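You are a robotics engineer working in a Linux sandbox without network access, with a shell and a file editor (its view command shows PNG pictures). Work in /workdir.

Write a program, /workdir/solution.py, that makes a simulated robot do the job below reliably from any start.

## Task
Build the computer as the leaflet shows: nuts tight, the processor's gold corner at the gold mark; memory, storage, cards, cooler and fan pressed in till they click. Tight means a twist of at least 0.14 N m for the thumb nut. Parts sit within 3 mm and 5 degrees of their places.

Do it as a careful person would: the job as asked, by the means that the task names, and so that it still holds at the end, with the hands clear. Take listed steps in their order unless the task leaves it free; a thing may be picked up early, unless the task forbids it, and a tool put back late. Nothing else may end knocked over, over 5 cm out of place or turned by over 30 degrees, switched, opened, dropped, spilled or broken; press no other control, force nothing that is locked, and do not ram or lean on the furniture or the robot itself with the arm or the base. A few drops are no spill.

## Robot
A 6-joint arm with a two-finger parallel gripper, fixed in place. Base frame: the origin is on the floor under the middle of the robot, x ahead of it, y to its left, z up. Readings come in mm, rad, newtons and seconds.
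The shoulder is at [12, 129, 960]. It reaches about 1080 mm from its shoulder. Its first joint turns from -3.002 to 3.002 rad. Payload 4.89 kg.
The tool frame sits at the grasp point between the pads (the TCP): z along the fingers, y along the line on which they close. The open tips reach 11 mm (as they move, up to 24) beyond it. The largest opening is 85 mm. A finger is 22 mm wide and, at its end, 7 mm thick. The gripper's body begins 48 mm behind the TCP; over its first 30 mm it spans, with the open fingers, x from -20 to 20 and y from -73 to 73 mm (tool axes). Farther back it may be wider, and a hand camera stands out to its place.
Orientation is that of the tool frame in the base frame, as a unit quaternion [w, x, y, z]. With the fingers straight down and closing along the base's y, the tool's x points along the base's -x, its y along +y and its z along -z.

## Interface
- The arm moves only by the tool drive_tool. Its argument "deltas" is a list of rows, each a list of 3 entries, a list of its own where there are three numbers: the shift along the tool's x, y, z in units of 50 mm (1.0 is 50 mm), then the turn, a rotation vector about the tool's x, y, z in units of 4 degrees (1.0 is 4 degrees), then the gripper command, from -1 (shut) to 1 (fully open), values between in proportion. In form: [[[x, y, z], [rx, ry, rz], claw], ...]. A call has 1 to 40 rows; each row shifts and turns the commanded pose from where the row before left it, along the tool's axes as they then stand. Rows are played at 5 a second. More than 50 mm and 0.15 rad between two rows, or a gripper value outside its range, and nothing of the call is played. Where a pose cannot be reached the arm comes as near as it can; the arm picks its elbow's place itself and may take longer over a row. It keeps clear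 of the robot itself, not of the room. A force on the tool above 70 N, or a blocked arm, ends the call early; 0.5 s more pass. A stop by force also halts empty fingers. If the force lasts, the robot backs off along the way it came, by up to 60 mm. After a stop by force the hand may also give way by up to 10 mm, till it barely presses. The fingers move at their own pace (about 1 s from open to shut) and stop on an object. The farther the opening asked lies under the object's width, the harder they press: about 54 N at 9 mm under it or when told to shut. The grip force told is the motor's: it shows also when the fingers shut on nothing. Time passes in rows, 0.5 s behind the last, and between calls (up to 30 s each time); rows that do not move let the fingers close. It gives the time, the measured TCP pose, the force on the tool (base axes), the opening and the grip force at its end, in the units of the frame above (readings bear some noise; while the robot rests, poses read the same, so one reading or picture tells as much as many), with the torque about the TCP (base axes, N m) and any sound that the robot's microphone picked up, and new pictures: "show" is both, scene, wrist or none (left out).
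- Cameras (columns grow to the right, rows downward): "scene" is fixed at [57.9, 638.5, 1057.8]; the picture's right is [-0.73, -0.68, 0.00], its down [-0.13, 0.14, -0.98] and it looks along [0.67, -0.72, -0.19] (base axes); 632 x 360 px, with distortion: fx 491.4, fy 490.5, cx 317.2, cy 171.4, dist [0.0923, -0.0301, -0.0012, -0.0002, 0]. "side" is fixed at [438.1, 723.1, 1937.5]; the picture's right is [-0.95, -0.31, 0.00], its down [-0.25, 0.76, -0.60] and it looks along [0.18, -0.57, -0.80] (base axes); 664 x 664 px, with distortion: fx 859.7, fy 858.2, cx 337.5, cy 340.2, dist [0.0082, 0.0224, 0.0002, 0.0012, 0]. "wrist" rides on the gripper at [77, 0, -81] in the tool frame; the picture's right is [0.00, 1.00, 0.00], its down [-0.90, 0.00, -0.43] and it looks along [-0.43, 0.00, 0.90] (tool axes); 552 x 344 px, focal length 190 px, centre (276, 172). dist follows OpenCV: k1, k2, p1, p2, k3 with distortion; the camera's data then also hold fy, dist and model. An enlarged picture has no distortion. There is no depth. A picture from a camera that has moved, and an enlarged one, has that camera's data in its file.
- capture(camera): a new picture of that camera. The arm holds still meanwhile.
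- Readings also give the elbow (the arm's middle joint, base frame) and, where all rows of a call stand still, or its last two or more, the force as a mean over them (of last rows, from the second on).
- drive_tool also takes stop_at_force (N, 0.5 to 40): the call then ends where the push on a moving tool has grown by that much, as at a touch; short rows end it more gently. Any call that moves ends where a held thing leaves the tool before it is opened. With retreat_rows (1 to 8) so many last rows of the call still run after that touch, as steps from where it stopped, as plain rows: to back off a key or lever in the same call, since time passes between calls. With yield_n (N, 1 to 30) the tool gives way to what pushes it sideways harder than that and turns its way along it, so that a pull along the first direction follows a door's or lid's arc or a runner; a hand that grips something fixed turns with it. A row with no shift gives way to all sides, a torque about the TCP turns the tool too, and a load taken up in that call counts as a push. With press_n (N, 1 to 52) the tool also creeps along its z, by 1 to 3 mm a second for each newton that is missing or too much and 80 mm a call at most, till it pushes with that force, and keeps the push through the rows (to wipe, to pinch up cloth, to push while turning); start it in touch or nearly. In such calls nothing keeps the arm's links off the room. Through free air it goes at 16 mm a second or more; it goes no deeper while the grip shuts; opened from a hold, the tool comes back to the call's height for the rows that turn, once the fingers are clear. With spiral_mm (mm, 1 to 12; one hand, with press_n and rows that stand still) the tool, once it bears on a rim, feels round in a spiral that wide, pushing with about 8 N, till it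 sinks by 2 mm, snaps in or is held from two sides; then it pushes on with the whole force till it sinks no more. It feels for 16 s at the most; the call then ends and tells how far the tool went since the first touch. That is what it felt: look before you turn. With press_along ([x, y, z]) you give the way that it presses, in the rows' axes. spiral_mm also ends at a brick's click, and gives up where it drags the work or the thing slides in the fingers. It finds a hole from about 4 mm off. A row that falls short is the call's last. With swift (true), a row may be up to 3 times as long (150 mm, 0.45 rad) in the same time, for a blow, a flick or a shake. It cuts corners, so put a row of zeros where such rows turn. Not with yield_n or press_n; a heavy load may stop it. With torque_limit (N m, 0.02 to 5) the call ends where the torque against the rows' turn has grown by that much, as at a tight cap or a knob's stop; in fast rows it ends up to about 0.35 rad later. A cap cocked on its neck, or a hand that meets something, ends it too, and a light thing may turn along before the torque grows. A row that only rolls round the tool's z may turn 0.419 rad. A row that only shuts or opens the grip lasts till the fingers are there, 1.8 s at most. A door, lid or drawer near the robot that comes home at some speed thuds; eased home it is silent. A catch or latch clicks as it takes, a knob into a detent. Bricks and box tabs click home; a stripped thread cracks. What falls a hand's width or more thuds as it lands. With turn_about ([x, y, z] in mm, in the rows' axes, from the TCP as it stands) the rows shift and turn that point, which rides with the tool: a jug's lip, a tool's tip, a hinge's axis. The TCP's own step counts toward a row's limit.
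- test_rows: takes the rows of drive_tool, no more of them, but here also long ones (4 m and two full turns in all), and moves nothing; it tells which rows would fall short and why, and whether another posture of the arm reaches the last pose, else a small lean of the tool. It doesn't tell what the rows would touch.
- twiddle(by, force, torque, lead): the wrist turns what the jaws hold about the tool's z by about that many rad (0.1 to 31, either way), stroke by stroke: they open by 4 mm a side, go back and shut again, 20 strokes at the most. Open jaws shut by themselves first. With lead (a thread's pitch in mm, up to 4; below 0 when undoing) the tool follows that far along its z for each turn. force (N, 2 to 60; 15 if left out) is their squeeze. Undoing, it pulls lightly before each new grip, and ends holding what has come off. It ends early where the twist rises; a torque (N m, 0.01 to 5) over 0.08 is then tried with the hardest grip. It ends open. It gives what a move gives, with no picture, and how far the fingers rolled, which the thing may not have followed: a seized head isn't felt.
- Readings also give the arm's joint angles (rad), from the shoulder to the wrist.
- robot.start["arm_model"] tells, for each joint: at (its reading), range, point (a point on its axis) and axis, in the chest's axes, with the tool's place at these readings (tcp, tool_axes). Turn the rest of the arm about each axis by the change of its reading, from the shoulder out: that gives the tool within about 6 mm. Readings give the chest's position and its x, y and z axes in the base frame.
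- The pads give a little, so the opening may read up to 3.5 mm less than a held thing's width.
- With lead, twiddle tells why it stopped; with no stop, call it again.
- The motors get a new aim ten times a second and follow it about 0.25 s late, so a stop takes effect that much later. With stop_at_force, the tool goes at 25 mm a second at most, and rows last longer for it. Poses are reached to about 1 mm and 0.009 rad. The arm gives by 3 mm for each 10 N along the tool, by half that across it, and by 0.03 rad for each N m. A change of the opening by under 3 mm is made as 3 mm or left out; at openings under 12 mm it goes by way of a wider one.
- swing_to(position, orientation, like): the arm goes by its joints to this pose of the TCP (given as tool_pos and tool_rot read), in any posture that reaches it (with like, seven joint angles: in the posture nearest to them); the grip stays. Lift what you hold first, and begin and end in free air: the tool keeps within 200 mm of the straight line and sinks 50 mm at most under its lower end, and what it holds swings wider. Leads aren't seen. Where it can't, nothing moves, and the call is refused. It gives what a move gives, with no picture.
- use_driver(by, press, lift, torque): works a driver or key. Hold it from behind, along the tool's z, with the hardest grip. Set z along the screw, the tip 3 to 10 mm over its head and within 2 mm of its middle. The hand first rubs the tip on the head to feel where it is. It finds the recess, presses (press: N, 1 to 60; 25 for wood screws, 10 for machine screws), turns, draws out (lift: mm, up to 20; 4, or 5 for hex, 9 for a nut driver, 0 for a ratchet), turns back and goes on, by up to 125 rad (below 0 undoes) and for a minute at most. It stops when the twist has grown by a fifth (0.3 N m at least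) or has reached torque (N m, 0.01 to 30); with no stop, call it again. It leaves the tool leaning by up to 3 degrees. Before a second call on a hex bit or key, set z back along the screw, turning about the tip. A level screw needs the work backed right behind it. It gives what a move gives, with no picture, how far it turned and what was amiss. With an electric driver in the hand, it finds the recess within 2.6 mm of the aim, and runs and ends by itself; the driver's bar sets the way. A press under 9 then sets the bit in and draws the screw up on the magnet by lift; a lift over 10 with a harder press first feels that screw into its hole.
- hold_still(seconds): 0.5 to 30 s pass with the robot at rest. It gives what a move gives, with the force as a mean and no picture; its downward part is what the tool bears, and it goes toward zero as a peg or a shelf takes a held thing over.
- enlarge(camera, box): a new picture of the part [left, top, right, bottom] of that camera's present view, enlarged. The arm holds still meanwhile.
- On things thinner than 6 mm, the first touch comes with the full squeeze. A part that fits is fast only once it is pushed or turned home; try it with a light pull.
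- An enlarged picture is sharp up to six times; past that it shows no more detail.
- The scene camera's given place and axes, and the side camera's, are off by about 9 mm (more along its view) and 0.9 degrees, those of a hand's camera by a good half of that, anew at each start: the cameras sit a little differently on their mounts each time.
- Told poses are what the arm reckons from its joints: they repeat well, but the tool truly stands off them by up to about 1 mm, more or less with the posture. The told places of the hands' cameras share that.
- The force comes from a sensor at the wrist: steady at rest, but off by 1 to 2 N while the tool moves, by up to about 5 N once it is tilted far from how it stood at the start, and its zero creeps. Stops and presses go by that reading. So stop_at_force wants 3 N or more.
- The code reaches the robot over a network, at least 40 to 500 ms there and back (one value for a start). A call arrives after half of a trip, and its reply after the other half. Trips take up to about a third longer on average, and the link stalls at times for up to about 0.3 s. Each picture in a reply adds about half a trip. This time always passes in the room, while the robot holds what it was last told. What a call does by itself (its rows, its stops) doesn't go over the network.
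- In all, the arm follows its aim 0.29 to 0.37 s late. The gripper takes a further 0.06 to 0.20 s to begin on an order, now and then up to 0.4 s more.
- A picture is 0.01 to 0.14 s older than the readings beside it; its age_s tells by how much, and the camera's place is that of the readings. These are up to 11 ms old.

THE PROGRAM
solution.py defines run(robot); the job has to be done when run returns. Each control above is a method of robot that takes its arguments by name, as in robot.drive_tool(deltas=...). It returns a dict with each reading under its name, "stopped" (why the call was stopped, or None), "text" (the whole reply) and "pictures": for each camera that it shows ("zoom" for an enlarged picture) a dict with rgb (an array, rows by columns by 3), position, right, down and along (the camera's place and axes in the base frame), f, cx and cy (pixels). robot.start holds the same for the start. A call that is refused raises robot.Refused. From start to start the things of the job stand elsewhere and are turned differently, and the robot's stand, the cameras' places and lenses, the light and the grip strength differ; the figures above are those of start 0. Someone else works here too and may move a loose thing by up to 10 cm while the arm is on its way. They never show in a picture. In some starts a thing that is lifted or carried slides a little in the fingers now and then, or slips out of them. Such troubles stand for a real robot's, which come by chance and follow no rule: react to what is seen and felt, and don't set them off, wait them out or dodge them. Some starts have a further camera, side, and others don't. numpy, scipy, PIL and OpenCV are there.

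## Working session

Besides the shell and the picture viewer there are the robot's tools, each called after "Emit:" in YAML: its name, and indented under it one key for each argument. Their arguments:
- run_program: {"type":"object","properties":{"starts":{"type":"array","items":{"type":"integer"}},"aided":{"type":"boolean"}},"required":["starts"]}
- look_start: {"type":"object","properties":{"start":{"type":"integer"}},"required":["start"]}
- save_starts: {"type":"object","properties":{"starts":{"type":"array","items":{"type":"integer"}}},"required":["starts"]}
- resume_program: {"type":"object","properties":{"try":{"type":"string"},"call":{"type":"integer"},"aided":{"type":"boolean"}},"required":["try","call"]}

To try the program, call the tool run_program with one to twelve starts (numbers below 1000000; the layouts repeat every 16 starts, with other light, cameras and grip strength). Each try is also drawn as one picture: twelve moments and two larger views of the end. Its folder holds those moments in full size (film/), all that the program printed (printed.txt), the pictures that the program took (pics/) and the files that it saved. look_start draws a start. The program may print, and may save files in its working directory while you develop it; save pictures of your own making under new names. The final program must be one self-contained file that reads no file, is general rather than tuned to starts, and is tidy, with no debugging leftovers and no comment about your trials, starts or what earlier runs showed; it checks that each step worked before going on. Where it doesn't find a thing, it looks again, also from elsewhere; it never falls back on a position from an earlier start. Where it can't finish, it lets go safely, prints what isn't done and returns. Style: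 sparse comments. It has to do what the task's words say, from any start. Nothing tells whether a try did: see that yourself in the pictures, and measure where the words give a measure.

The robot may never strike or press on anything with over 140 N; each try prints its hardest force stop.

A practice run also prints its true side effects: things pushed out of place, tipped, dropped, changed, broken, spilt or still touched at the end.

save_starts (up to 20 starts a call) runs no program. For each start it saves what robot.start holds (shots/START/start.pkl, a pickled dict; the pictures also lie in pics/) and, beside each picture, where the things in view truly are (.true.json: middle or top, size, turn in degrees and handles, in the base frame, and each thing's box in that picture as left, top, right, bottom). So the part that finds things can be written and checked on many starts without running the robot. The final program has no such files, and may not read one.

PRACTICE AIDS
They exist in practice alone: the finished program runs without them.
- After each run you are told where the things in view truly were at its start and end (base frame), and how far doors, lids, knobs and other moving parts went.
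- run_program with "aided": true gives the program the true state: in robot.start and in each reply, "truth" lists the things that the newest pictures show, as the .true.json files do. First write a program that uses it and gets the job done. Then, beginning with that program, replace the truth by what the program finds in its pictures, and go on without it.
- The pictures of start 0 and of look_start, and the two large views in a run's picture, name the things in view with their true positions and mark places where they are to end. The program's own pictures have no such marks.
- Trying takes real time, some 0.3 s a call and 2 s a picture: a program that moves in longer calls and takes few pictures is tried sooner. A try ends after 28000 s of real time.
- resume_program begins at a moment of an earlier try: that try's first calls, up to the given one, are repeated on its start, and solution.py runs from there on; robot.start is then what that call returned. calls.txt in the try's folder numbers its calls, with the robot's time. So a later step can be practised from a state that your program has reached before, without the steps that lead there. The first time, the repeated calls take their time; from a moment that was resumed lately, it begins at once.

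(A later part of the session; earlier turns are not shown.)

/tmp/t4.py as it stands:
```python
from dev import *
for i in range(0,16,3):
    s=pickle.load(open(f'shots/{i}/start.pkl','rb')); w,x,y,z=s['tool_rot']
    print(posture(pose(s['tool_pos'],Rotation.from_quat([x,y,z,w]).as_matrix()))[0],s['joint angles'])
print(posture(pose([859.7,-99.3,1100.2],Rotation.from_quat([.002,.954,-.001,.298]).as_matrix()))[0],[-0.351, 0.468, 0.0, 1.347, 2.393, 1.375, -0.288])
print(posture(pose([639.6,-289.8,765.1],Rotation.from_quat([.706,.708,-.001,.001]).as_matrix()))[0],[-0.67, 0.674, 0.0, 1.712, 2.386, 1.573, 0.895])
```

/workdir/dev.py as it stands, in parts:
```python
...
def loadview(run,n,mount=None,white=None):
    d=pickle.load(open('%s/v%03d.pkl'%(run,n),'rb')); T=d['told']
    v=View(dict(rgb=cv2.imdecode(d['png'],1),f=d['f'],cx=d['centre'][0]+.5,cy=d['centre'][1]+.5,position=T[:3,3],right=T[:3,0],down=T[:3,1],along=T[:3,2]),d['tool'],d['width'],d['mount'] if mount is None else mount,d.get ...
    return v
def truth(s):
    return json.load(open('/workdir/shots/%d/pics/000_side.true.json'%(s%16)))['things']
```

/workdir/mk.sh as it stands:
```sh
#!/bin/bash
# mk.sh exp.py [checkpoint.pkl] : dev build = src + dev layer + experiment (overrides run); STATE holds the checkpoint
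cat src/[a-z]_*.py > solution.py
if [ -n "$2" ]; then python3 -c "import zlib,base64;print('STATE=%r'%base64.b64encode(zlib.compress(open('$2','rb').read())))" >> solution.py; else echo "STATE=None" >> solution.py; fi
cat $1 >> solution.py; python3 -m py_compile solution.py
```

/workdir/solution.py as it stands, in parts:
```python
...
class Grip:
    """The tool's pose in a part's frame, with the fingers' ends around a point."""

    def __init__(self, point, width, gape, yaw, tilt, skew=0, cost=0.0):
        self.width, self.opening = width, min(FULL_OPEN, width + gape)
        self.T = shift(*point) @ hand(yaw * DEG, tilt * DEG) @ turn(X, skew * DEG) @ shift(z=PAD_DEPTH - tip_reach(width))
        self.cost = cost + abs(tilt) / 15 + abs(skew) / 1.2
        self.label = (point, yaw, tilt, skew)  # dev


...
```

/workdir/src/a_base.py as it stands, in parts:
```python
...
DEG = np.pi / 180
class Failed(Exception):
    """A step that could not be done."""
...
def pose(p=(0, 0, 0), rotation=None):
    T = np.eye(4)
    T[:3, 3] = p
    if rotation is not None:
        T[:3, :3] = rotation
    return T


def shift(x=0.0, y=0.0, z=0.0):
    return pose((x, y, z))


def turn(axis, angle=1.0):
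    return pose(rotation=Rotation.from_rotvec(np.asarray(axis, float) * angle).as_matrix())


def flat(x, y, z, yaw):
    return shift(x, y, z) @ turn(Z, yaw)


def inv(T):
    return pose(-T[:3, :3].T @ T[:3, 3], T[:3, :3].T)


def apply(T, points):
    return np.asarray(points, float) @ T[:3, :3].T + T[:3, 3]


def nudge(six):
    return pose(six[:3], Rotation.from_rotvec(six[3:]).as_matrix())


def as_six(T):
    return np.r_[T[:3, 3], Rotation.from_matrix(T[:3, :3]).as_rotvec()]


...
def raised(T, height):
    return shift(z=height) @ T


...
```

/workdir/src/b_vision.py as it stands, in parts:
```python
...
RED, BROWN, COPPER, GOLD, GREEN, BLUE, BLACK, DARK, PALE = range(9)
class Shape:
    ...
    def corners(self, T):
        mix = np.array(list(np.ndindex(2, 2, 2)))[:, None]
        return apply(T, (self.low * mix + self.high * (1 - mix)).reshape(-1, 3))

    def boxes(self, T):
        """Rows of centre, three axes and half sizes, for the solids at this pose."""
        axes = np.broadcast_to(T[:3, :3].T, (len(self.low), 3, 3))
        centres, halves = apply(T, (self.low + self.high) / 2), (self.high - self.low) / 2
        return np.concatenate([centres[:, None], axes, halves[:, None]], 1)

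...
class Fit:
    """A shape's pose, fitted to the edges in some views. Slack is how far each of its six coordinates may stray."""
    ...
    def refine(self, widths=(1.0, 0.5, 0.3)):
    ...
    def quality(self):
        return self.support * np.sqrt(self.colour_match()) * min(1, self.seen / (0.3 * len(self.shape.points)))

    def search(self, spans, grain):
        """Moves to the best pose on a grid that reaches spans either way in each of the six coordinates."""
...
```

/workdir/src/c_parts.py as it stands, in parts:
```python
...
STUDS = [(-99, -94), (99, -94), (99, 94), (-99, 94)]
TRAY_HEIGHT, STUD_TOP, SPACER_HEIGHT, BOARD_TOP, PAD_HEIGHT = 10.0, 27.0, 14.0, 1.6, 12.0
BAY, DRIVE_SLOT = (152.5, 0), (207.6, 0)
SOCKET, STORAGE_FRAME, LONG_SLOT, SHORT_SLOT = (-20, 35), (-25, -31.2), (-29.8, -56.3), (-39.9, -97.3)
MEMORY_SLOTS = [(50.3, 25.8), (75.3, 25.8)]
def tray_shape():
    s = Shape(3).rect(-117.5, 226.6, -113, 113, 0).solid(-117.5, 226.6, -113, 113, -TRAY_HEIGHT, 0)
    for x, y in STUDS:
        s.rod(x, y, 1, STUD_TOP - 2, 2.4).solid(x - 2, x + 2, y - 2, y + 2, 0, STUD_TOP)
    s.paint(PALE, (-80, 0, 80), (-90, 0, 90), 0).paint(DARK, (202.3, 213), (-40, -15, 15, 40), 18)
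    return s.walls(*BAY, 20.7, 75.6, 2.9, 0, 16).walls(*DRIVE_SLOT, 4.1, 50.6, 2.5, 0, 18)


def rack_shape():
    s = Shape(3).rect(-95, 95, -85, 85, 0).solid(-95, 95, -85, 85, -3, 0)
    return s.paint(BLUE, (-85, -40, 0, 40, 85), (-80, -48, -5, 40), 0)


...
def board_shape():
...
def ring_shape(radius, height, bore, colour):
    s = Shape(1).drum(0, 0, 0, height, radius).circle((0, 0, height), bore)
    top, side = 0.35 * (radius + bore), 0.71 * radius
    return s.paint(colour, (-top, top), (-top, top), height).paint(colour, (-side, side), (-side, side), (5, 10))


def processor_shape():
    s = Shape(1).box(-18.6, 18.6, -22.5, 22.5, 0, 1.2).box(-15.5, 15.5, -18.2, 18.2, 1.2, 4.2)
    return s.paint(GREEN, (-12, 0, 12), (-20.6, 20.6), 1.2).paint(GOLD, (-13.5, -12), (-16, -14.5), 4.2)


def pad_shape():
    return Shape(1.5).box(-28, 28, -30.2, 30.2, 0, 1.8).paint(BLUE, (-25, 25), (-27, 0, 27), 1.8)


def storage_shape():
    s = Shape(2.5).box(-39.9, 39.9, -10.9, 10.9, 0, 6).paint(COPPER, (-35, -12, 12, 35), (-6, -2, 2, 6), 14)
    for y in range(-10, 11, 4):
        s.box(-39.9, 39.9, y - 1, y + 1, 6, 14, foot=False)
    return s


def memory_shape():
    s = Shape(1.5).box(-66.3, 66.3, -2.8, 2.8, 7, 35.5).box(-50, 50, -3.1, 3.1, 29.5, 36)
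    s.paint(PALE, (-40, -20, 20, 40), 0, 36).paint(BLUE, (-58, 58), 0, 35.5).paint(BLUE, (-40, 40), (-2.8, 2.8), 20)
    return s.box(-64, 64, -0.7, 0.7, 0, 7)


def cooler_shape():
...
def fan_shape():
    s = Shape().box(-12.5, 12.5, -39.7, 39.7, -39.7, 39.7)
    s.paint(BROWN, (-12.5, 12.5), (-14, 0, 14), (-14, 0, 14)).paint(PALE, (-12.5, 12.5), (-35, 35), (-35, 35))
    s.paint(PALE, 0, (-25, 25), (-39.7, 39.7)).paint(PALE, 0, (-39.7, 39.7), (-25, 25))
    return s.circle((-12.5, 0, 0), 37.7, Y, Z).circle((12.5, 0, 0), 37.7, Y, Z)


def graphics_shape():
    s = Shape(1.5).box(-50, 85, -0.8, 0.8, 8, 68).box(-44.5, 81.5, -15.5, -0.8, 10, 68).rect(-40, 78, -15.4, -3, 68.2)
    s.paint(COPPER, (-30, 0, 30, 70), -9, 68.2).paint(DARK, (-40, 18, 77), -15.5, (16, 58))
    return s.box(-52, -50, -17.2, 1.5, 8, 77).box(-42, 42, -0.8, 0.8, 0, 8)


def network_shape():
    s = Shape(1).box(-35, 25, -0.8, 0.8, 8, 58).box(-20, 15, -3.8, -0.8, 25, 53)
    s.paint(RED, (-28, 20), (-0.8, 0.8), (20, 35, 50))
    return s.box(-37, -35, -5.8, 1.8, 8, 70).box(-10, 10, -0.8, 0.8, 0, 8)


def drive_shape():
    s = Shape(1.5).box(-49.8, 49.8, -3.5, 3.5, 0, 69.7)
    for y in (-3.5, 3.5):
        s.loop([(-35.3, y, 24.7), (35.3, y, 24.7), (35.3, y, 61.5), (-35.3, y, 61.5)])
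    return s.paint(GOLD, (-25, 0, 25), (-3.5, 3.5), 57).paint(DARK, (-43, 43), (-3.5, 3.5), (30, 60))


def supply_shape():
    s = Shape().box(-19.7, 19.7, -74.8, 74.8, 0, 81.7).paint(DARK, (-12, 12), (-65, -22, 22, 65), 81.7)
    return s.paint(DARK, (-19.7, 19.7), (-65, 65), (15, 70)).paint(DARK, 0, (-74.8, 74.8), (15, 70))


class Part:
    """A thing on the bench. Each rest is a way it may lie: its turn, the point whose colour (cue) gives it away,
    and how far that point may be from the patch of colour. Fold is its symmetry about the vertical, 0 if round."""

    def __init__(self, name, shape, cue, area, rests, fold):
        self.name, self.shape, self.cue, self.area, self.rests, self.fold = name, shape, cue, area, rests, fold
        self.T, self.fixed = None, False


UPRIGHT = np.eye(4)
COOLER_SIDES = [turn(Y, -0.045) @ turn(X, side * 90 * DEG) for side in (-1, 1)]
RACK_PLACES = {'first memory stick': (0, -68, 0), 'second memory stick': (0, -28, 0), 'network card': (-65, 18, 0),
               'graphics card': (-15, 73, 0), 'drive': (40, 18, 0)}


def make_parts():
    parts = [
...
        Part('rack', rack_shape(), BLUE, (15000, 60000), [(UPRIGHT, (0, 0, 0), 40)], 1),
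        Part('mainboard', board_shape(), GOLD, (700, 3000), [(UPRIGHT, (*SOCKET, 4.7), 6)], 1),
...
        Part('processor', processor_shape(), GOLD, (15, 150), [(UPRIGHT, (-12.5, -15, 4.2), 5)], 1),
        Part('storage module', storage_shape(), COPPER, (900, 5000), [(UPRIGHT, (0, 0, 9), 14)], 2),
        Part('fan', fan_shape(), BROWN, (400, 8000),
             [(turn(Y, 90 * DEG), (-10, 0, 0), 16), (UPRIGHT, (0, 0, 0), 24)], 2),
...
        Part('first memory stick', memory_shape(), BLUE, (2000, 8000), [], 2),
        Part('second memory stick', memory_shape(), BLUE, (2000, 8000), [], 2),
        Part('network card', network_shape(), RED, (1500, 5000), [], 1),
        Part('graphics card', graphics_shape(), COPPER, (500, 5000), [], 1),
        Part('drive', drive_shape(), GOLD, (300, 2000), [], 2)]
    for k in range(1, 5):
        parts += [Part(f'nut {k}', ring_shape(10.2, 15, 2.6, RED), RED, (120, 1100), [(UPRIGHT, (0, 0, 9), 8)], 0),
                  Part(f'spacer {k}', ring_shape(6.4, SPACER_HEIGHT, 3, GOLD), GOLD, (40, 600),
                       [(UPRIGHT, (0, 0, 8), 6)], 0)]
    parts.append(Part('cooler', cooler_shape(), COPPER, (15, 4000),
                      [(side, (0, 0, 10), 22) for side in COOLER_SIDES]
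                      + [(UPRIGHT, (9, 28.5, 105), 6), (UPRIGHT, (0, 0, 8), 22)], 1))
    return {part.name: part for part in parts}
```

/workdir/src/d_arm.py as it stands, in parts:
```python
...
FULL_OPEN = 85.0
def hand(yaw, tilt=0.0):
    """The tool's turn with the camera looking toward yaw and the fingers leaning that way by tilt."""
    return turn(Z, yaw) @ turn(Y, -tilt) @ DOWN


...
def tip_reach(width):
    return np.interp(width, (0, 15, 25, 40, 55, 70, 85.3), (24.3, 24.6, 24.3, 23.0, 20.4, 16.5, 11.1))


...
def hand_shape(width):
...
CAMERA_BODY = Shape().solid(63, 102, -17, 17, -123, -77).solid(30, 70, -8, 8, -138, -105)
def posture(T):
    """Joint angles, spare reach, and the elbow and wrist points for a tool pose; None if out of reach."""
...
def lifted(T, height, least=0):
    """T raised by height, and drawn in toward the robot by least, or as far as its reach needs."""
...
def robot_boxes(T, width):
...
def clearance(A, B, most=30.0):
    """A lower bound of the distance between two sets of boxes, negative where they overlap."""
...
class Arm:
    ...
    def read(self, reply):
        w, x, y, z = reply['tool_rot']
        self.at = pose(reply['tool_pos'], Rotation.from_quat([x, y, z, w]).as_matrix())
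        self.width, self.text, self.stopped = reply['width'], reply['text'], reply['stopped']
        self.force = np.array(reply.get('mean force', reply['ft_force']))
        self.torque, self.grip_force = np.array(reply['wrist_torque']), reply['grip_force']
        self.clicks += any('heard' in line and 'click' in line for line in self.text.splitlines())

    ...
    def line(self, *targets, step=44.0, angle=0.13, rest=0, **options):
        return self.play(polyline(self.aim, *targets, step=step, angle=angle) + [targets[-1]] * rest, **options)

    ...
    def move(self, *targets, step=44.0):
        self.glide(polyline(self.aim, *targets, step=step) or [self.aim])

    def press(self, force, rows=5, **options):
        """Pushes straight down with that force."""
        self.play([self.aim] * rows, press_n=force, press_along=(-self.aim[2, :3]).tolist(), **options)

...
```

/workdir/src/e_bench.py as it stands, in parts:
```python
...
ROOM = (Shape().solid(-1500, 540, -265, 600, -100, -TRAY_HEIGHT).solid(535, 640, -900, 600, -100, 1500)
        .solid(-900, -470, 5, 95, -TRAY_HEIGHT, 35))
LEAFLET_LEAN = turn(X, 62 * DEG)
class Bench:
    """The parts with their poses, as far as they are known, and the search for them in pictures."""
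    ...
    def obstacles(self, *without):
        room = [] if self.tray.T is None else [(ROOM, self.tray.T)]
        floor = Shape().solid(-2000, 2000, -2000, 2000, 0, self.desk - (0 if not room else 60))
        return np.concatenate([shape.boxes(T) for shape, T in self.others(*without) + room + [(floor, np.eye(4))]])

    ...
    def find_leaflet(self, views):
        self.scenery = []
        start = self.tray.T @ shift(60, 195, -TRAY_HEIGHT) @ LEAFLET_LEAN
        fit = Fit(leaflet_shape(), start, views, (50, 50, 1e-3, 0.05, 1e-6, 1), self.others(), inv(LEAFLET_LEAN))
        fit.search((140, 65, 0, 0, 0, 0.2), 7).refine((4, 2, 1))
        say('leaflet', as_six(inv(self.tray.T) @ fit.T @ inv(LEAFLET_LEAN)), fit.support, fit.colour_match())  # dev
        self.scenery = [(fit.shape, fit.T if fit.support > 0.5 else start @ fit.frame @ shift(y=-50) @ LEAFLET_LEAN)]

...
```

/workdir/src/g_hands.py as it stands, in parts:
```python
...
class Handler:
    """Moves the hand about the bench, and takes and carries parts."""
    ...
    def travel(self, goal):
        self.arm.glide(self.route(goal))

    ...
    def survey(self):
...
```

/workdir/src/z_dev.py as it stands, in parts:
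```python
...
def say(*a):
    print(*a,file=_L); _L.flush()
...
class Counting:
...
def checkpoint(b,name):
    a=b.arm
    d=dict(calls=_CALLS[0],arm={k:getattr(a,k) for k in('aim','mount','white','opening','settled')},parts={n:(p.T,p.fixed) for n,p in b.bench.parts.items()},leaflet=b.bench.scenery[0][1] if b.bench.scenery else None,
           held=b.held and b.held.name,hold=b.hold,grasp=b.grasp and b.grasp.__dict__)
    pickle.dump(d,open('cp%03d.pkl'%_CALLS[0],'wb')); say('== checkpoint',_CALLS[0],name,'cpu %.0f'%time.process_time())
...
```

```bash
cd /workdir; python3 - <<'E'
p='/workdir/src/c_parts.py'; s=open(p).read()
a=s.index("class Part:"); 
s=s[:a]+'''UPRIGHT = np.eye(4)
COOLER_SIDES = [turn(Y, -0.045) @ turn(X, side * 90 * DEG) for side in (-1, 1)]
RACK_PLACES = {'memory stick 1': (0, -68, 0), 'memory stick 2': (0, -28, 0), 'network card': (-65, 18, 0),
               'graphics card': (-15, 73, 0), 'drive': (40, 18, 0)}


class Part:
    """A thing on the bench. Each rest is a way it may lie: its turn, the point whose colour (cue) gives it away,
    and how far that point may be from the patch of colour. Fold is its symmetry about the vertical, 0 if round."""

    def __init__(self, name, shape, cue, area, rests, fold):
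        self.name, self.shape, self.cue, self.area, self.rests, self.fold = name, shape, cue, area, rests, fold
        self.kind = name.rstrip(' 1234')
        self.T, self.fixed = None, False
        self.alike = [turn(Z, a) for a in np.linspace(0, 2 * np.pi, fold or 18, endpoint=False)]
        if name == 'fan':
            self.alike = [half @ turn(X, k * np.pi / 2) for half in self.alike for k in range(4)]


def make_parts():
    parts = [
        Part('tray', tray_shape(), BLACK, (1100, 6000), [(UPRIGHT, (*DRIVE_SLOT, 10), 12)], 1),
        Part('rack', rack_shape(), BLUE, (15000, 60000), [(UPRIGHT, (0, 0, 0), 40)], 1),
        Part('mainboard', board_shape(), GOLD, (700, 3000), [(UPRIGHT, (*SOCKET, 4.7), 6)], 1),
        Part('pad', pad_shape(), BLUE, (300, 8000), [(UPRIGHT, (0, 0, 2), 14)], 2),
        Part('processor', processor_shape(), GOLD, (15, 150), [(UPRIGHT, (-12.5, -15, 4.2), 5)], 1),
        Part('storage module', storage_shape(), COPPER, (900, 5000), [(UPRIGHT, (0, 0, 9), 14)], 2),
        Part('fan', fan_shape(), BROWN, (400, 8000),
             [(turn(Y, 90 * DEG), (-10, 0, 0), 16), (UPRIGHT, (0, 0, 0), 24)], 2),
        Part('power supply', supply_shape(), BLACK, (3000, 45000), [(UPRIGHT, (0, 0, 50), 50)], 2),
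        Part('memory stick 1', memory_shape(), BLUE, (2000, 8000), [], 2),
        Part('memory stick 2', memory_shape(), BLUE, (2000, 8000), [], 2),
        Part('network card', network_shape(), RED, (1500, 5000), [], 1),
        Part('graphics card', graphics_shape(), COPPER, (500, 5000), [], 1),
        Part('drive', drive_shape(), GOLD, (300, 2000), [], 2)]
    for k in range(1, 5):
        parts += [Part(f'nut {k}', ring_shape(10.2, 15, 2.6, RED), RED, (120, 1100), [(UPRIGHT, (0, 0, 9), 8)], 0),
                  Part(f'spacer {k}', ring_shape(6.4, SPACER_HEIGHT, 3, GOLD), GOLD, (40, 600),
                       [(UPRIGHT, (0, 0, 8), 6)], 0)]
    parts.append(Part('cooler', cooler_shape(), COPPER, (15, 4000),
                      [(side, (0, 0, 10), 22) for side in COOLER_SIDES]
                      + [(UPRIGHT, (9, 28.5, 105), 6), (UPRIGHT, (0, 0, 8), 22)], 1))
    return {part.name: part for part in parts}


class Seat:
    """Where a part belongs on its base, how far above that it meets its guides, and whether it must click."""

    def __init__(self, name, base, T, depth, clicks=False):
        self.name, self.base, self.T, self.depth, self.clicks = name, base, T, depth, clicks


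def make_seats():
    """In the order of the leaflet."""
    across, board_level = 90 * DEG, SPACER_HEIGHT + BOARD_TOP
    seats = [Seat(f'spacer {k}', 'tray', shift(*stud), STUD_TOP) for k, stud in enumerate(STUDS, 1)]
    seats.append(Seat('mainboard', 'tray', shift(z=SPACER_HEIGHT), STUD_TOP - SPACER_HEIGHT))
    seats += [Seat(f'nut {k}', 'tray', shift(*stud, board_level), STUD_TOP - board_level)
              for k, stud in enumerate(STUDS, 1)]
    seats.append(Seat('storage module', 'mainboard', shift(*STORAGE_FRAME, BOARD_TOP), 2.4, True))
    seats.append(Seat('processor', 'mainboard', shift(*SOCKET, 4.6), 2.0))
    seats += [Seat(f'memory stick {k}', 'mainboard', flat(*slot, BOARD_TOP, across), 6.5, True)
              for k, slot in enumerate(MEMORY_SLOTS, 1)]
    return seats + [
        Seat('cooler', 'mainboard', shift(*SOCKET, 8.8), 11.4, True),
        Seat('fan', 'cooler', shift(33.3, 0, 69.5), 34.5, True),
        Seat('graphics card', 'mainboard', shift(*LONG_SLOT, BOARD_TOP), 6.2, True),
        Seat('network card', 'mainboard', shift(*SHORT_SLOT, BOARD_TOP), 6.2, True),
        Seat('drive', 'tray', flat(*DRIVE_SLOT, 0, across), 18.0, True),
        Seat('power supply', 'tray', shift(*BAY), 16.0)]
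'''
open(p,'w').write(s)
E
cat > src/f_grips.py <<'E'


# ---------------------------------------------------------------- where to take hold

PAD_DEPTH = 10.0
TILTS = (0, 8, -8, 15, -15, 22, -22, 30, -30)
STEEP = TILTS + (38, -38, 45, -45, 52, -52, 60, -60, 68, -68)
SKEWS = (0, 2, -2, 4, -4, 6, -6)


class Grip:
    """The tool's pose in a part's frame, with the fingers' ends around a point."""

    def __init__(self, point, width, gape, yaw, tilt, skew, cost):
        self.width, self.opening = width, min(FULL_OPEN, width + gape)
        self.pads = shift(z=tip_reach(width) - PAD_DEPTH)
        self.T = shift(*point) @ hand(yaw * DEG, tilt * DEG) @ turn(X, skew * DEG) @ inv(self.pads)
        self.cost = cost + abs(tilt) / 15 + abs(skew) / 1.2
        self.label = (point, yaw, tilt, skew)  # dev


def grips(points, width, gape, yaws=(0,), tilts=TILTS, skews=(0,)):
    """Grips at these points, of which the first is the best."""
    return [Grip(point, width, gape, yaw, tilt, skew, np.linalg.norm(np.subtract(point, points[0])) / 20)
            for point in points for yaw in yaws for tilt in tilts for skew in skews]


def make_grips():
    return {
        'spacer': grips([(0, 0, 13)], 12.8, 12),
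        'nut': grips([(0, 0, 13)], 20.4, 12),
        'mainboard': grips([(-97.2, y, 15) for y in (4, -12, 20)], 23.8, 9, (90, -90), skews=SKEWS),
        'processor': grips([(0, 0, PAD_DEPTH - 1.2)], 45, 8, (0, 180), TILTS[:3]),
        'storage module': grips([(0, 0, 14)], 21.8, 10),
        'memory stick': grips([(x, 0, 29) for x in (0, 15, -15)], 6.2, 9, (0,), STEEP, SKEWS),
        'graphics card': grips([(x, -7.3, 59) for x in (5, -10, 20, -25, -36)], 16.3, 10, (0, 180), STEEP, SKEWS),
        'network card': grips([(x, -1.5, 44) for x in (-2, -9, 5)], 4.6, 10, (0, 180), STEEP, SKEWS),
        'drive': grips([(x, 0, 58) for x in (0, 15, -15, 30, -30)], 7, 10, (0,), STEEP, SKEWS),
        'power supply': grips([(0, y, 66) for y in (0, 12, -12)], 39.4, 12, (90,), STEEP),
        'cooler': grips([(0, y, 90) for y in (0, 12, -12, 24, -24)], 40, 12, (90, -90), STEEP),
        'fan': grips([(x, 0, 22) for x in (0, 2, -2)], 79.5, 6, (0,), STEEP)}


def strain(tool, width, rise, obstacles):
    """How awkward the pose is for the hand: near the end of its reach, or near other things."""
    postures = [posture(T) for T in (tool, raised(tool, rise), tool @ shift(z=-40))]
    if any(found is None for found in postures):
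        return np.inf
    spare, roll = min(found[1] for found in postures), max(abs(found[0][5]) for found in postures)
    if spare < 4 or roll > 2.85 or clearance(robot_boxes(tool, width), obstacles) < -0.5:
        return np.inf
    room = clearance(robot_boxes(raised(tool, 5), width), obstacles, 6)
    return 0.7 * (6 - room) + 0.1 * max(0, 15 - spare) + 0.2 * roll


def choose_grip(part, choices, start, goal, rise, obstacles):
    """The cost, the grip, and the start and goal among the part's like poses; None if no grip serves both."""
    best, own = (np.inf,), part.shape.boxes(UPRIGHT)
    for grip in sorted(choices, key=lambda grip: grip.cost):
        if grip.cost >= best[0]:
            break
        cost, poses = grip.cost, []
        for T, width, up in ((start, grip.opening, 20), (goal, min(grip.opening, grip.width + 6), rise)):
            least, k = min((strain(T @ S @ grip.T, width, up, obstacles), k) for k, S in enumerate(part.alike))
            cost += least
            if cost >= best[0]:
                break
            poses.append(T @ part.alike[k])
        else:
            if clearance(np.r_[hand_shape(round(grip.opening)).boxes(grip.T), CAMERA_BODY.boxes(grip.T)], own) > 0.5:
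                best = cost, grip, *poses
    return best if len(best) > 1 else None
E
cat > /tmp/t3.py <<'E'
from dev import *
LAY={0:(0,0),1:(0,0),2:(50,-100),3:(-50,-100),4:(50,50),5:(-100,-50),6:(100,0),7:(-100,0),8:(-100,-100),9:(0,-100),10:(-100,50),11:(-100,-100),13:(50,-50),14:(0,0),15:(-100,-50)}
G=make_grips()
for s in [int(a) for a in os.environ.get('SS','0,2,4,6,12').split(',')]:
    b=Bench(); mount,tr=pickle.load(open('cal/s%d.pkl'%s,'rb')); old=pickle.load(open('cal/b%d.pkl'%s,'rb'))
    b.tray.T=tr; w=np.ones(3)
    b.find_leaflet([loadview('runs/007_start%d'%s,n,mount,w) for n in(1,5,6,7,8)])
    for n,T in old.items():
        if n in b.parts and T is not None and n!='tray': b.parts[n].T=T
    for n,pl in RACK_PLACES.items(): b.parts[n].T=b.rack.T@shift(*pl)
    b.parts['processor'].T=tr@shift(-181,-170,2); b.parts['pad'].T=tr@shift(-181,-170,-10)
    for o in truth(s):
        if o['name']=='power supply': b.parts['power supply'].T=flat(*o['centre'][:2],b.desk,o['yaw']*DEG)
    if s==2: b.parts['cooler'].T=nudge(np.array([635.01, 183.8 , 781.09,   1.17,   1.3 ,   1.36]))
    print('layout',s)
    for seat in make_seats():
        p=b.parts[seat.name]; goal=b.parts[seat.base].T@seat.T
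        if p.T is not None:
            t=time.time(); r=choose_grip(p,G[p.kind],p.T,goal,seat.depth+12,b.obstacles(p))
            if r is None or r[0]>3.5 or time.time()-t>2: print('  ',seat.name,None if r is None else ('%.1f'%r[0],r[1].label),'%.1fs'%(time.time()-t))
        else: print('  ',seat.name,'unknown')
        p.T=goal
E
python3 - < /tmp/t3.py
```

```text
layout 0
   mainboard None 0.3s
   memory stick 2 ('5.6', ((0, 0, 29), 0, 0, 0)) 0.5s
layout 2
   mainboard None 0.3s
   memory stick 2 ('7.6', ((0, 0, 29), 0, 30, 0)) 0.4s
   cooler None 0.0s
   graphics card None 0.1s
   network card ('8.0', ((-2, -1.5, 44), 0, 22, -4)) 0.3s
   drive ('10.8', ((-30, 0, 58), 0, 45, -6)) 0.1s
layout 4
   mainboard None 0.3s
   storage module ('8.3', ((0, 0, 14), 0, 22, 0)) 0.0s
   memory stick 1 ('4.5', ((0, 0, 29), 0, 0, 0)) 0.2s
   memory stick 2 ('5.6', ((0, 0, 29), 0, 0, 0)) 0.4s
   fan ('3.7', ((2, 0, 22), 0, -30, 0)) 0.2s
   graphics card ('7.0', ((-10, -7.3, 59), 0, 45, -2)) 0.1s
layout 6
   mainboard None 0.2s
   storage module None 0.0s
   memory stick 2 ('8.1', ((0, 0, 29), 0, 38, 0)) 0.3s
   cooler None 0.1s
   fan ('6.3', ((0, 0, 22), 0, 30, 0)) 0.2s
   graphics card None 0.1s
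   network card None 0.1s
   drive None 0.1s
layout 12
   mainboard None 0.2s
   storage module None 0.0s
   memory stick 2 ('5.6', ((0, 0, 29), 0, 0, 0)) 0.5s
   fan ('4.3', ((-2, 0, 22), 0, 30, 0)) 0.3s
```

```bash
cd /workdir; cat > src/f_grips.py <<'E'


# ---------------------------------------------------------------- where to take hold

PAD_DEPTH = 10.0
TILTS = (0, 8, -8, 15, -15, 22, -22, 30, -30)
STEEP = TILTS + (38, -38, 45, -45, 52, -52, 60, -60, 68, -68)


class Grip:
    """The tool's pose in a part's frame, with the fingers' ends around a point."""

    def __init__(self, point, width, gape, yaw, tilt, cost):
        self.point, self.yaw, self.width, self.gape = point, yaw * DEG, width, gape
        self.pads = shift(z=tip_reach(width) - PAD_DEPTH)
        self.T = shift(*point) @ hand(self.yaw, tilt * DEG) @ inv(self.pads)
        self.cost = cost + abs(tilt) / 15
        self.label = (point, yaw, tilt)  # dev

    def opening(self, angle=0.0):
        return min(FULL_OPEN, self.width + self.gape + 30 * abs(angle))


def grips(points, width, gape, yaws=(0,), tilts=TILTS):
    """Grips at these points, of which the first is the best."""
    return [Grip(point, width, gape, yaw, tilt, np.linalg.norm(np.subtract(point, points[0])) / 20)
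            for point in points for yaw in yaws for tilt in tilts]


def make_grips():
    return {
        'spacer': grips([(0, 0, 13)], 12.8, 12),
        'nut': grips([(0, 0, 13)], 20.4, 12),
        'mainboard': grips([(-97.2, y, 20) for y in (4, -12, 20)], 23.8, 9, (90, -90)),
        'processor': grips([(0, 0, PAD_DEPTH - 1.2)], 45, 8, (0, 180), TILTS[:3]),
        'storage module': grips([(x, 0, 14) for x in (0, 14, -14)], 21.8, 10),
        'memory stick': grips([(x, 0, 30) for x in (0, 15, -15)], 6.2, 9, (0,), STEEP),
        'graphics card': grips([(x, -7.3, 59) for x in (5, -10, 20, -25, -36)], 16.3, 10, (0, 180), STEEP),
        'network card': grips([(x, -1.5, 44) for x in (-2, -9, 5)], 4.6, 10, (0, 180), STEEP),
        'drive': grips([(x, 0, 58) for x in (0, 15, -15, 30, -30)], 7, 10, (0,), STEEP),
        'power supply': grips([(0, y, 66) for y in (0, 12, -12)], 39.4, 12, (90,), STEEP),
        'cooler': grips([(0, y, 90) for y in (0, 12, -12, 24, -24)], 40, 12, (90, -90), STEEP),
        'fan': grips([(x, 0, 22) for x in (0, 2, -2)], 79.5, 6, (0,), STEEP)}


def strain(tool, width, rise, obstacles):
    """How awkward the pose is for the hand: near the end of its reach, or near other things."""
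    spare, roll = np.inf, 0.0
    for T in (raised(tool, rise), tool, tool @ shift(z=-40)):
        found = posture(T)
        if found is None or found[1] < 4 or abs(found[0][5]) > 2.85:
            return np.inf
        spare, roll = min(spare, found[1]), max(roll, abs(found[0][5]))
    if clearance(robot_boxes(tool, width), obstacles, 1) < -0.5:
        return np.inf
    room = clearance(robot_boxes(raised(tool, 5), width), obstacles, 6)
    return 0.7 * (6 - room) + 0.1 * max(0, 15 - spare) + 0.2 * roll


class Plan:
    """How to take a part from its start to its goal. Where the arm can't reach a true grip, the jaws may stand
    askew by a little; the part lines up with them as it is lifted."""

    def __init__(self, part, grip, start, goal, askew=np.zeros(3)):
        self.part, self.grip, self.start, self.goal, self.askew = part, grip, start, goal, askew
        self.opening = grip.opening(np.linalg.norm(askew))

    def tool(self):
        point = shift(*apply(self.start, self.grip.point))
        return point @ turn(self.askew) @ inv(point) @ self.start @ self.grip.T


def leeways(part, start, grip):
    """Turns by which the jaws may stand askew, with their costs."""
    across = start[:3, :3] @ turn(Z, grip.yaw)[:3, 0]
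    axis, angles, rate = (across, (2, 4, 6, 8), 1.0) if part.kind == 'mainboard' else (Z, range(2, 26, 2), 0.6)
    return [(np.zeros(3), 0)] + [(axis * side * a * DEG, 1 + rate * a)
                                 for a in (angles if part.fold else ()) for side in (1, -1)]


def choose_plan(part, choices, start, goal, rise, obstacles):
    best, least, own = None, np.inf, part.shape.boxes(UPRIGHT)
    for grip in sorted(choices, key=lambda grip: grip.cost):
        if grip.cost >= least:
            break
        if clearance(np.r_[hand_shape(round(grip.opening())).boxes(grip.T), CAMERA_BODY.boxes(grip.T)], own, 1) < 0.5:
            continue
        cost, k = min((strain(goal @ S @ grip.T, min(grip.opening(), grip.width + 5), rise, obstacles), k)
                      for k, S in enumerate(part.alike))
        for S in part.alike:
            for askew, extra in leeways(part, start @ S, grip):
                if grip.cost + cost + extra >= least:
                    break
                plan = Plan(part, grip, start @ S, goal @ part.alike[k], askew)
                plan.cost = grip.cost + cost + extra + strain(plan.tool(), plan.opening, 20, obstacles)
                if plan.cost < least:
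                    best, least = plan, plan.cost
    return best
E
sed -i "s/r=choose_grip(/r=choose_plan(/; s/if r is None or r\[0\]>3.5/if r is None or r.cost>4/; s/('%.1f'%r\[0\],r\[1\].label)/('%.1f'%r.cost,r.grip.label,round(np.linalg.norm(r.askew)\/DEG))/" /tmp/t3.py; SS=0,1,2,3,4,5,6,7,8,9,12,14 python3 - < /tmp/t3.py | grep -v "stick 2 ('[45]"; cp /tmp/t3.py exp/t3.py
```

```text
layout 0
layout 1
   cooler None 0.2s
   fan ('4.3', ((-2, 0, 22), 0, 30), 0) 1.2s
layout 2
   memory stick 2 ('7.2', ((0, 0, 30), 0, 30), 0) 0.2s
   cooler None 0.3s
   graphics card ('18.6', ((-36, -7.3, 59), 0, 52), 18) 0.5s
   network card None 0.2s
   drive ('11.9', ((-30, 0, 58), 0, 52), 8) 0.4s
layout 3
   spacer 4 unknown
layout 4
   storage module ('7.0', ((-14, 0, 14), 0, 30), 0) 0.4s
   memory stick 1 ('4.5', ((0, 0, 30), 0, 0), 0) 0.2s
   graphics card ('8.0', ((5, -7.3, 59), 0, 45), 4) 0.3s
layout 5
   memory stick 1 None 1.5s
   cooler unknown
   fan ('4.0', ((-2, 0, 22), 0, 30), 0) 1.4s
layout 6
   storage module ('19.1', ((0, 0, 14), 0, -22), 16) 0.7s
   memory stick 2 ('7.8', ((0, 0, 30), 0, 38), 0) 0.2s
   cooler None 0.2s
   fan ('6.6', ((0, 0, 22), 0, 30), 0) 0.7s
   graphics card None 0.4s
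   network card None 0.3s
   drive ('15.1', ((-30, 0, 58), 0, 45), 14) 0.4s
layout 7
   cooler ('11.9', ((0, -12, 90), 90, -38), 12) 0.3s
   fan ('4.1', ((-2, 0, 22), 0, 30), 0) 1.0s
layout 8
   storage module ('6.5', ((-14, 0, 14), 0, 30), 0) 0.5s
   fan ('4.1', ((-2, 0, 22), 0, 30), 0) 2.0s
layout 9
   storage module ('15.3', ((-14, 0, 14), 0, 30), 8) 0.7s
   fan ('4.0', ((-2, 0, 22), 0, 30), 0) 1.5s
   graphics card ('5.8', ((-25, -7.3, 59), 0, 45), 0) 0.3s
layout 12
   mainboard None 0.1s
   storage module None 0.9s
   fan ('4.4', ((-2, 0, 22), 0, 30), 0) 1.7s
layout 14
```

```bash
cd /workdir; python3 - <<'E'
s=open('/tmp/t3.py').read()
s=s.replace("        else: print('  ',seat.name,'unknown')","""            if r is None and p.kind!='cooler':
                named=[('leaflet',b.scenery[0][0].boxes(b.scenery[0][1])),('room',ROOM.boxes(tr))]+[(q.name,q.shape.boxes(q.T)) for q in b.parts.values() if q.T is not None and q is not p]
                def why(tool,w,rise):
                    f=posture(raised(tool,rise))
                    if f is None or posture(tool) is None: return 'far'
                    if abs(f[0][5])>2.85: return 'roll'
                    B=robot_boxes(tool,w); c,n=min((clearance(B,o),n) for n,o in named)
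                    return '%s%.0f'%(n[:4],c)
                for g in G[p.kind]:
                    if g.point in [G[p.kind][0].point,G[p.kind][len(G[p.kind])//2].point] and g.label[2]>=0 and g.label[1] in(0,90) and g.label[2] in(0,15,30,45,60):
                        print('      ',g.label,'own %.0f'%clearance(hand_shape(round(g.opening())).boxes(g.T),p.shape.boxes(UPRIGHT)),'pick',[why(p.T@S@g.T,g.opening(),20) for S in p.alike],'place',[why(goal@S@g.T,g.width+5,20) for S in p.alike])
        else: print('  ',seat.name,'unknown')""").replace("    print('layout',s)","    print('layout',s,as_six(inv(tr)@b.scenery[0][1]@inv(LEAFLET_LEAN)))")
open('/tmp/t4.py','w').write(s)
E
SS=5,6,12 python3 - < /tmp/t4.py | grep -v "stick 2 ('[45]"
```

```text
layout 5 [  9.45 196.66 -10.    -0.01   0.    -0.1 ]
   memory stick 1 None 1.5s
       ((0, 0, 30), 0, 0) own 4 pick ['powe-6', 'powe-6'] place ['main13', 'main13']
       ((0, 0, 30), 0, 15) own 4 pick ['powe-6', 'powe-6'] place ['main12', 'main12']
       ((0, 0, 30), 0, 30) own 4 pick ['powe-6', 'room-32'] place ['main12', 'main12']
       ((0, 0, 30), 0, 45) own 4 pick ['powe-19', 'far'] place ['main11', 'roll']
       ((0, 0, 30), 0, 60) own 4 pick ['powe-31', 'far'] place ['main-7', 'far']
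       ((15, 0, 30), 0, 0) own 4 pick ['powe-5', 'powe-6'] place ['main13', 'main13']
       ((15, 0, 30), 0, 15) own 4 pick ['powe-6', 'powe-6'] place ['main12', 'main12']
       ((15, 0, 30), 0, 30) own 4 pick ['powe-6', 'room-20'] place ['main12', 'main12']
       ((15, 0, 30), 0, 45) own 4 pick ['powe-19', 'room-77'] place ['main11', 'roll']
       ((15, 0, 30), 0, 60) own 4 pick ['powe-31', 'far'] place ['main-13', 'far']
   cooler unknown
   fan ('4.0', ((-2, 0, 22), 0, 30), 0) 1.4s
layout 6 [122.15 153.34 -10.     0.    -0.     0.06]
   storage module ('19.1', ((0, 0, 14), 0, -22), 16) 0.7s
   memory stick 2 ('7.8', ((0, 0, 30), 0, 38), 0) 0.1s
   cooler None 0.2s
   fan ('6.6', ((0, 0, 22), 0, 30), 0) 0.7s
   graphics card None 0.4s
       ((5, -7.3, 59), 0, 0) own 5 pick ['far'] place ['fan6']
       ((5, -7.3, 59), 0, 15) own 5 pick ['far'] place ['cool7']
       ((5, -7.3, 59), 0, 30) own 5 pick ['far'] place ['cool9']
       ((5, -7.3, 59), 0, 45) own 5 pick ['far'] place ['cool15']
       ((5, -7.3, 59), 0, 60) own 4 pick ['far'] place ['cool15']
       ((20, -7.3, 59), 0, 0) own 5 pick ['far'] place ['fan5']
       ((20, -7.3, 59), 0, 15) own 5 pick ['far'] place ['cool3']
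       ((20, -7.3, 59), 0, 30) own 5 pick ['far'] place ['cool1']
       ((20, -7.3, 59), 0, 45) own 5 pick ['far'] place ['cool4']
       ((20, -7.3, 59), 0, 60) own -1 pick ['far'] place ['cool14']
   network card None 0.2s
       ((-2, -1.5, 44), 0, 0) own 5 pick ['far'] place ['grap3']
       ((-2, -1.5, 44), 0, 15) own 5 pick ['far'] place ['grap2']
       ((-2, -1.5, 44), 0, 30) own 4 pick ['far'] place ['grap-5']
       ((-2, -1.5, 44), 0, 45) own 4 pick ['far'] place ['grap-11']
       ((-2, -1.5, 44), 0, 60) own 3 pick ['far'] place ['grap-12']
       ((-9, -1.5, 44), 0, 0) own 5 pick ['far'] place ['grap3']
       ((-9, -1.5, 44), 0, 15) own 4 pick ['far'] place ['grap2']
       ((-9, -1.5, 44), 0, 30) own 3 pick ['far'] place ['grap-9']
       ((-9, -1.5, 44), 0, 45) own 3 pick ['far'] place ['grap-12']
       ((-9, -1.5, 44), 0, 60) own 3 pick ['far'] place ['grap-12']
   drive ('15.1', ((-30, 0, 58), 0, 45), 14) 0.4s
layout 12 [-14.15 208.62 -10.     0.     0.    -0.12]
   mainboard None 0.0s
       ((-97.2, 4, 20), 90, 0) own 2 pick ['roll'] place ['tray24']
       ((-97.2, 4, 20), 90, 15) own 1 pick ['roll'] place ['tray23']
       ((-97.2, 4, 20), 90, 30) own 0 pick ['roll'] place ['tray22']
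       ((-97.2, -12, 20), 90, 0) own 2 pick ['roll'] place ['tray24']
       ((-97.2, -12, 20), 90, 15) own 2 pick ['roll'] place ['tray23']
       ((-97.2, -12, 20), 90, 30) own 3 pick ['roll'] place ['tray22']
   storage module None 0.9s
       ((0, 0, 14), 0, 0) own 5 pick ['room-44', 'room-44'] place ['main0', 'main0']
       ((0, 0, 14), 0, 15) own 5 pick ['room-47', 'room-42'] place ['main0', 'main0']
       ((0, 0, 14), 0, 30) own 5 pick ['far', 'room-41'] place ['main-0', 'main-0']
       ((14, 0, 14), 0, 0) own 5 pick ['room-43', 'room-44'] place ['main0', 'main1']
       ((14, 0, 14), 0, 15) own 5 pick ['room-46', 'room-43'] place ['main0', 'main0']
       ((14, 0, 14), 0, 30) own 5 pick ['far', 'room-42'] place ['main-0', 'main-0']
   fan ('4.4', ((-2, 0, 22), 0, 30), 0) 1.8s
```

```bash
cd /workdir
python3 - <<'E'
p='/workdir/src/f_grips.py'; s=open(p).read()
s=s.replace("grips([(x, 0, 14) for x in (0, 14, -14)], 21.8, 10),","grips([(x, 0, 14) for x in (0, 14, -14)], 21.8, 10) + grips([(0, 0, 14)], 79.8, 6, (90,), cost=4),")
s=s.replace("for x in (0, 15, -15)], 6.2, 9,","for x in (0, 15, -15, 30, -30, 42, -42)], 6.2, 9,")
s=s.replace("def grips(points, width, gape, yaws=(0,), tilts=TILTS):","def grips(points, width, gape, yaws=(0,), tilts=TILTS, cost=0.0):").replace("tilt, np.linalg.norm(np.subtract(point, points[0])) / 20)","tilt, cost + np.linalg.norm(np.subtract(point, points[0])) / 20)")
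open(p,'w').write(s)
p='/workdir/src/c_parts.py'; s=open(p).read()
g="        Seat('graphics card', 'mainboard', shift(*LONG_SLOT, BOARD_TOP), 6.2, True),\n"; n="        Seat('network card', 'mainboard', shift(*SHORT_SLOT, BOARD_TOP), 6.2, True),\n"
s=s.replace(g+n,n+g)
open(p,'w').write(s)
E
cat >> src/g_hands.py <<'E'

    def look_at(self, part, T, margin=10.0):
        return self.arm.look_at(part.shape.corners(T), margin)

    def confirm(self, part, views, span):
        """Refits a part about where it is thought to be; False if it isn't there."""
        level = inv(pose(rotation=part.T[:3, :3]))
        turning = 0.05 if part.fold else 1e-6
        lean = 0.02 if part.name in RACK_PLACES else 1e-6
        fit = Fit(part.shape, part.T, views, (span, span, 1, lean, 1e-6, turning), self.bench.others(part), level)
        fit.search((span, span, 0, 0, 0, turning if part.fold else 0), span / 5).refine()
        say('confirm', part.name, as_six(inv(part.T @ level) @ fit.T @ level), 'q %.2f' % fit.quality(), fit.seen)  # dev
        if fit.quality() > 0.5:
            part.T = fit.T
        return fit.quality() > 0.5

    def approach(self, plan):
        """Comes up to the grip with a look from afar and one from near by; False if the part has gone."""
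        arm, part = self.arm, plan.part
        part.T, arm.opening = plan.start, plan.opening
        for back, span in ((95, 5), (30, 2)):
            hover = plan.tool() @ shift(z=-back)
            self.travel(lifted(hover, 0)) if back > 50 else arm.move(hover)
            if not self.confirm(part, [self.look_at(part, part.T)], span):
                return False
            plan.start = part.T
        return True

    def take(self, plan):
        """Grips the part and lifts it a little; False if that didn't work."""
        arm, part, grip = self.arm, plan.part, plan.grip
        if not self.approach(plan):
            return False
        tool = plan.tool()
        arm.move(tool @ shift(z=-26))
        if arm.line(tool, step=5, rest=1, stop_at_force=5):
            arm.grip(0)
            if abs(arm.width - grip.width + 1) < 4 + 25 * np.linalg.norm(plan.askew):
                hold = inv(arm.at @ inv(tool) @ plan.start @ grip.T) @ plan.start
                hold[1, 3] = inv(grip.T)[1, 3]
                self.held, self.hold, self.grasp = part, hold, grip
                arm.settled = 0
                arm.move(raised(arm.aim, 20), step=10)
                return True
            arm.grip(plan.opening)
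        arm.move(arm.aim @ shift(z=-40))
        return False

    def refit_held(self, view, others):
        """Measures how the part sits in the jaws."""
        part = self.held
        frame = inv(self.hold) @ self.grasp.pads
        fit = Fit(part.shape, view.tool @ self.hold, [view], (1.5, 0.4, 1.0, 0.02, 0.04, 0.01), others, frame).refine()
        say('held', part.name, as_six(inv(fit.start @ frame) @ fit.T @ frame) * (1, 1, 1, 1e3, 1e3, 1e3), 'sup %.2f q %.2f' % (fit.support, fit.quality()), fit.seen, 'sig', fit.sigma[:3])  # dev
        self.hold = inv(view.tool) @ fit.T

    def refit_base(self, base, T, view, goal):
        others = self.bench.others(base, self.held) + [(self.held.shape, view.tool @ self.hold)]
        frame = shift(*apply(inv(T), goal[:3, 3]))
        fit = Fit(base.shape, T, [view], (1.5, 1.5, 0.7, 0.002, 0.002, 0.005), others, frame).refine()
        say('base', base.name, as_six(inv(T @ frame) @ fit.T @ frame) * (1, 1, 1, 1e3, 1e3, 1e3), 'sup %.2f' % fit.support, fit.seen, 'sig', fit.sigma[:3])  # dev
        return fit.T

    def line_up(self, seat, goal):
        """Brings the held part just above its guides, and returns the goal as seen from there."""
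        arm, part, base = self.arm, self.held, self.bench.parts[seat.base]
        where, relative = base.T, inv(base.T) @ goal
        self.travel(lifted(raised(goal, seat.depth + 25) @ inv(self.hold), 0))
        for _ in range(2):
            around = np.r_[part.shape.corners(goal), part.shape.corners(arm.at @ self.hold)]
            view = arm.look_at(around, 22)
            self.refit_held(view, self.bench.others(part))
            where = self.refit_base(base, where, view, goal)
            goal = where @ relative
            arm.move(raised(goal, seat.depth + 5) @ inv(self.hold))
        return goal

    def let_go(self, gape=6.0):
        arm, part = self.arm, self.held
        part.T = arm.at @ self.hold
        arm.grip(self.grasp.width + gape)
        self.held, arm.settled = None, 0
E
cat > exp/e4.py <<'E'
def put(b,seat,part):
    arm=b.arm; goal=b.bench.parts[seat.base].T@seat.T
    plan=choose_plan(part,make_grips()[part.kind],part.T,goal,seat.depth+12,b.bench.obstacles(part))
    say('PLAN',part.name,plan.grip.label,plan.cost,plan.askew)
    if not b.take(plan): raise Failed('take')
    goal=b.line_up(seat,plan.goal)
    checkpoint(b,'lined up '+part.name)
    arm.line(raised(goal,-3)@inv(b.hold),step=4,rest=1,stop_at_force=5)
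    d=as_six(inv(goal)@arm.at@b.hold); say('ENDED',d*(1,1,1,1e3,1e3,1e3))
    if d[2]>2:
        arm.press(10,spiral_mm=3)
        d=as_six(inv(goal)@arm.at@b.hold); say('SPIRAL',d*(1,1,1,1e3,1e3,1e3))
    return goal
def leave(b,part):
    b.let_go(); b.arm.move(lifted(b.arm.aim,40)); b.confirm(part,[b.look_at(part,part.T)],2)
    checkpoint(b,'left '+part.name)
def run(robot):
    b=Handler(Counting(robot)); b.survey(); checkpoint(b,'survey')
    P=b.bench.parts
    for seat in make_seats()[:5]:
        put(b,seat,P[seat.name]); leave(b,P[seat.name])
    seat=make_seats()[5]; put(b,seat,P[seat.name]); checkpoint(b,'nut on')
E
./mk.sh exp/e4.py
```

```text
(no output)
```

Emit:
run_program:
  starts: [10]

```text
start 10: the program crashed; ended at 167 s after 97 calls; force stops 0; side effects: none; picture: runs/009_start10/film.png
truly, at the start (base frame, mm): mainboard middle [760.0, 324.0, 756.0], turned 101.0 degrees; spacer middle [482.0, 328.0, 747.0], turned 73.0 degrees; spacer middle [549.0, -58.0, 747.0], turned 31.0 degrees; spacer middle [510.0, -350.0, 747.0], turned 158.0 degrees; spacer middle [564.0, 45.0, 747.0], turned 25.0 degrees; processor middle [552.0, 175.0, 754.0], turned -90.0 degrees; power supply middle [606.0, -382.0, 781.0], turned -3.0 degrees; drive middle [775.0, -405.0, 778.0], turned 0.0 degrees; thumb nut middle [547.0, -180.0, 747.0], turned -179.0 degrees; thumb nut middle [505.0, -60.0, 747.0], turned -81.0 degrees; thumb nut middle [556.0, -115.0, 747.0], turned -116.0 degrees; thumb nut middle [616.0, -262.0, 747.0], turned 152.0 degrees; storage module middle [518.0, -452.0, 747.0], turned 76.0 degrees; memory stick middle [689.0, -365.0, 761.0], turned 0.0 degrees; memory stick middle [729.0, -365.0, 761.0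], turned 0.0 degrees; cooler middle [564.0, 369.0, 782.0], turned -166.0 degrees
truly, at the end (base frame, mm): mainboard middle [760.0, 324.0, 756.0], turned 101.0 degrees; spacer middle [627.0, 95.0, 757.0], turned 51.0 degrees; spacer middle [627.0, -104.0, 757.0], turned 30.0 degrees; spacer middle [815.0, -103.0, 757.0], turned -152.0 degrees; spacer middle [815.0, 94.0, 757.0], turned 24.0 degrees; processor middle [552.0, 175.0, 754.0], turned -90.0 degrees; power supply middle [606.0, -382.0, 781.0], turned -3.0 degrees; drive middle [775.0, -405.0, 778.0], turned 0.0 degrees; thumb nut middle [547.0, -180.0, 747.0], turned -179.0 degrees; thumb nut middle [505.0, -60.0, 747.0], turned -81.0 degrees; thumb nut middle [556.0, -115.0, 747.0], turned -116.0 degrees; thumb nut middle [616.0, -262.0, 747.0], turned 152.0 degrees; storage module middle [518.0, -452.0, 747.0], turned 76.0 degrees; memory stick middle [689.0, -365.0, 761.0], turned 0.0 degrees; memory stick middle [729.0, -365.0, 761.0], turned 0.0 degrees; cooler middle [564.0, 369.0, 782.0], turned -166.0 degrees
Traceback (most recent call last):
  File "solution.py", line 1296, in run
    put(b,seat,P[seat.name]); leave(b,P[seat.name])
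    ~~~^^^^^^^^^^^^^^^^^^^^^
  File "solution.py", line 1279, in put
    say('PLAN',part.name,plan.grip.label,plan.cost,plan.askew)
                         ^^^^^^^^^
AttributeError: 'NoneType' object has no attribute 'grip'
```

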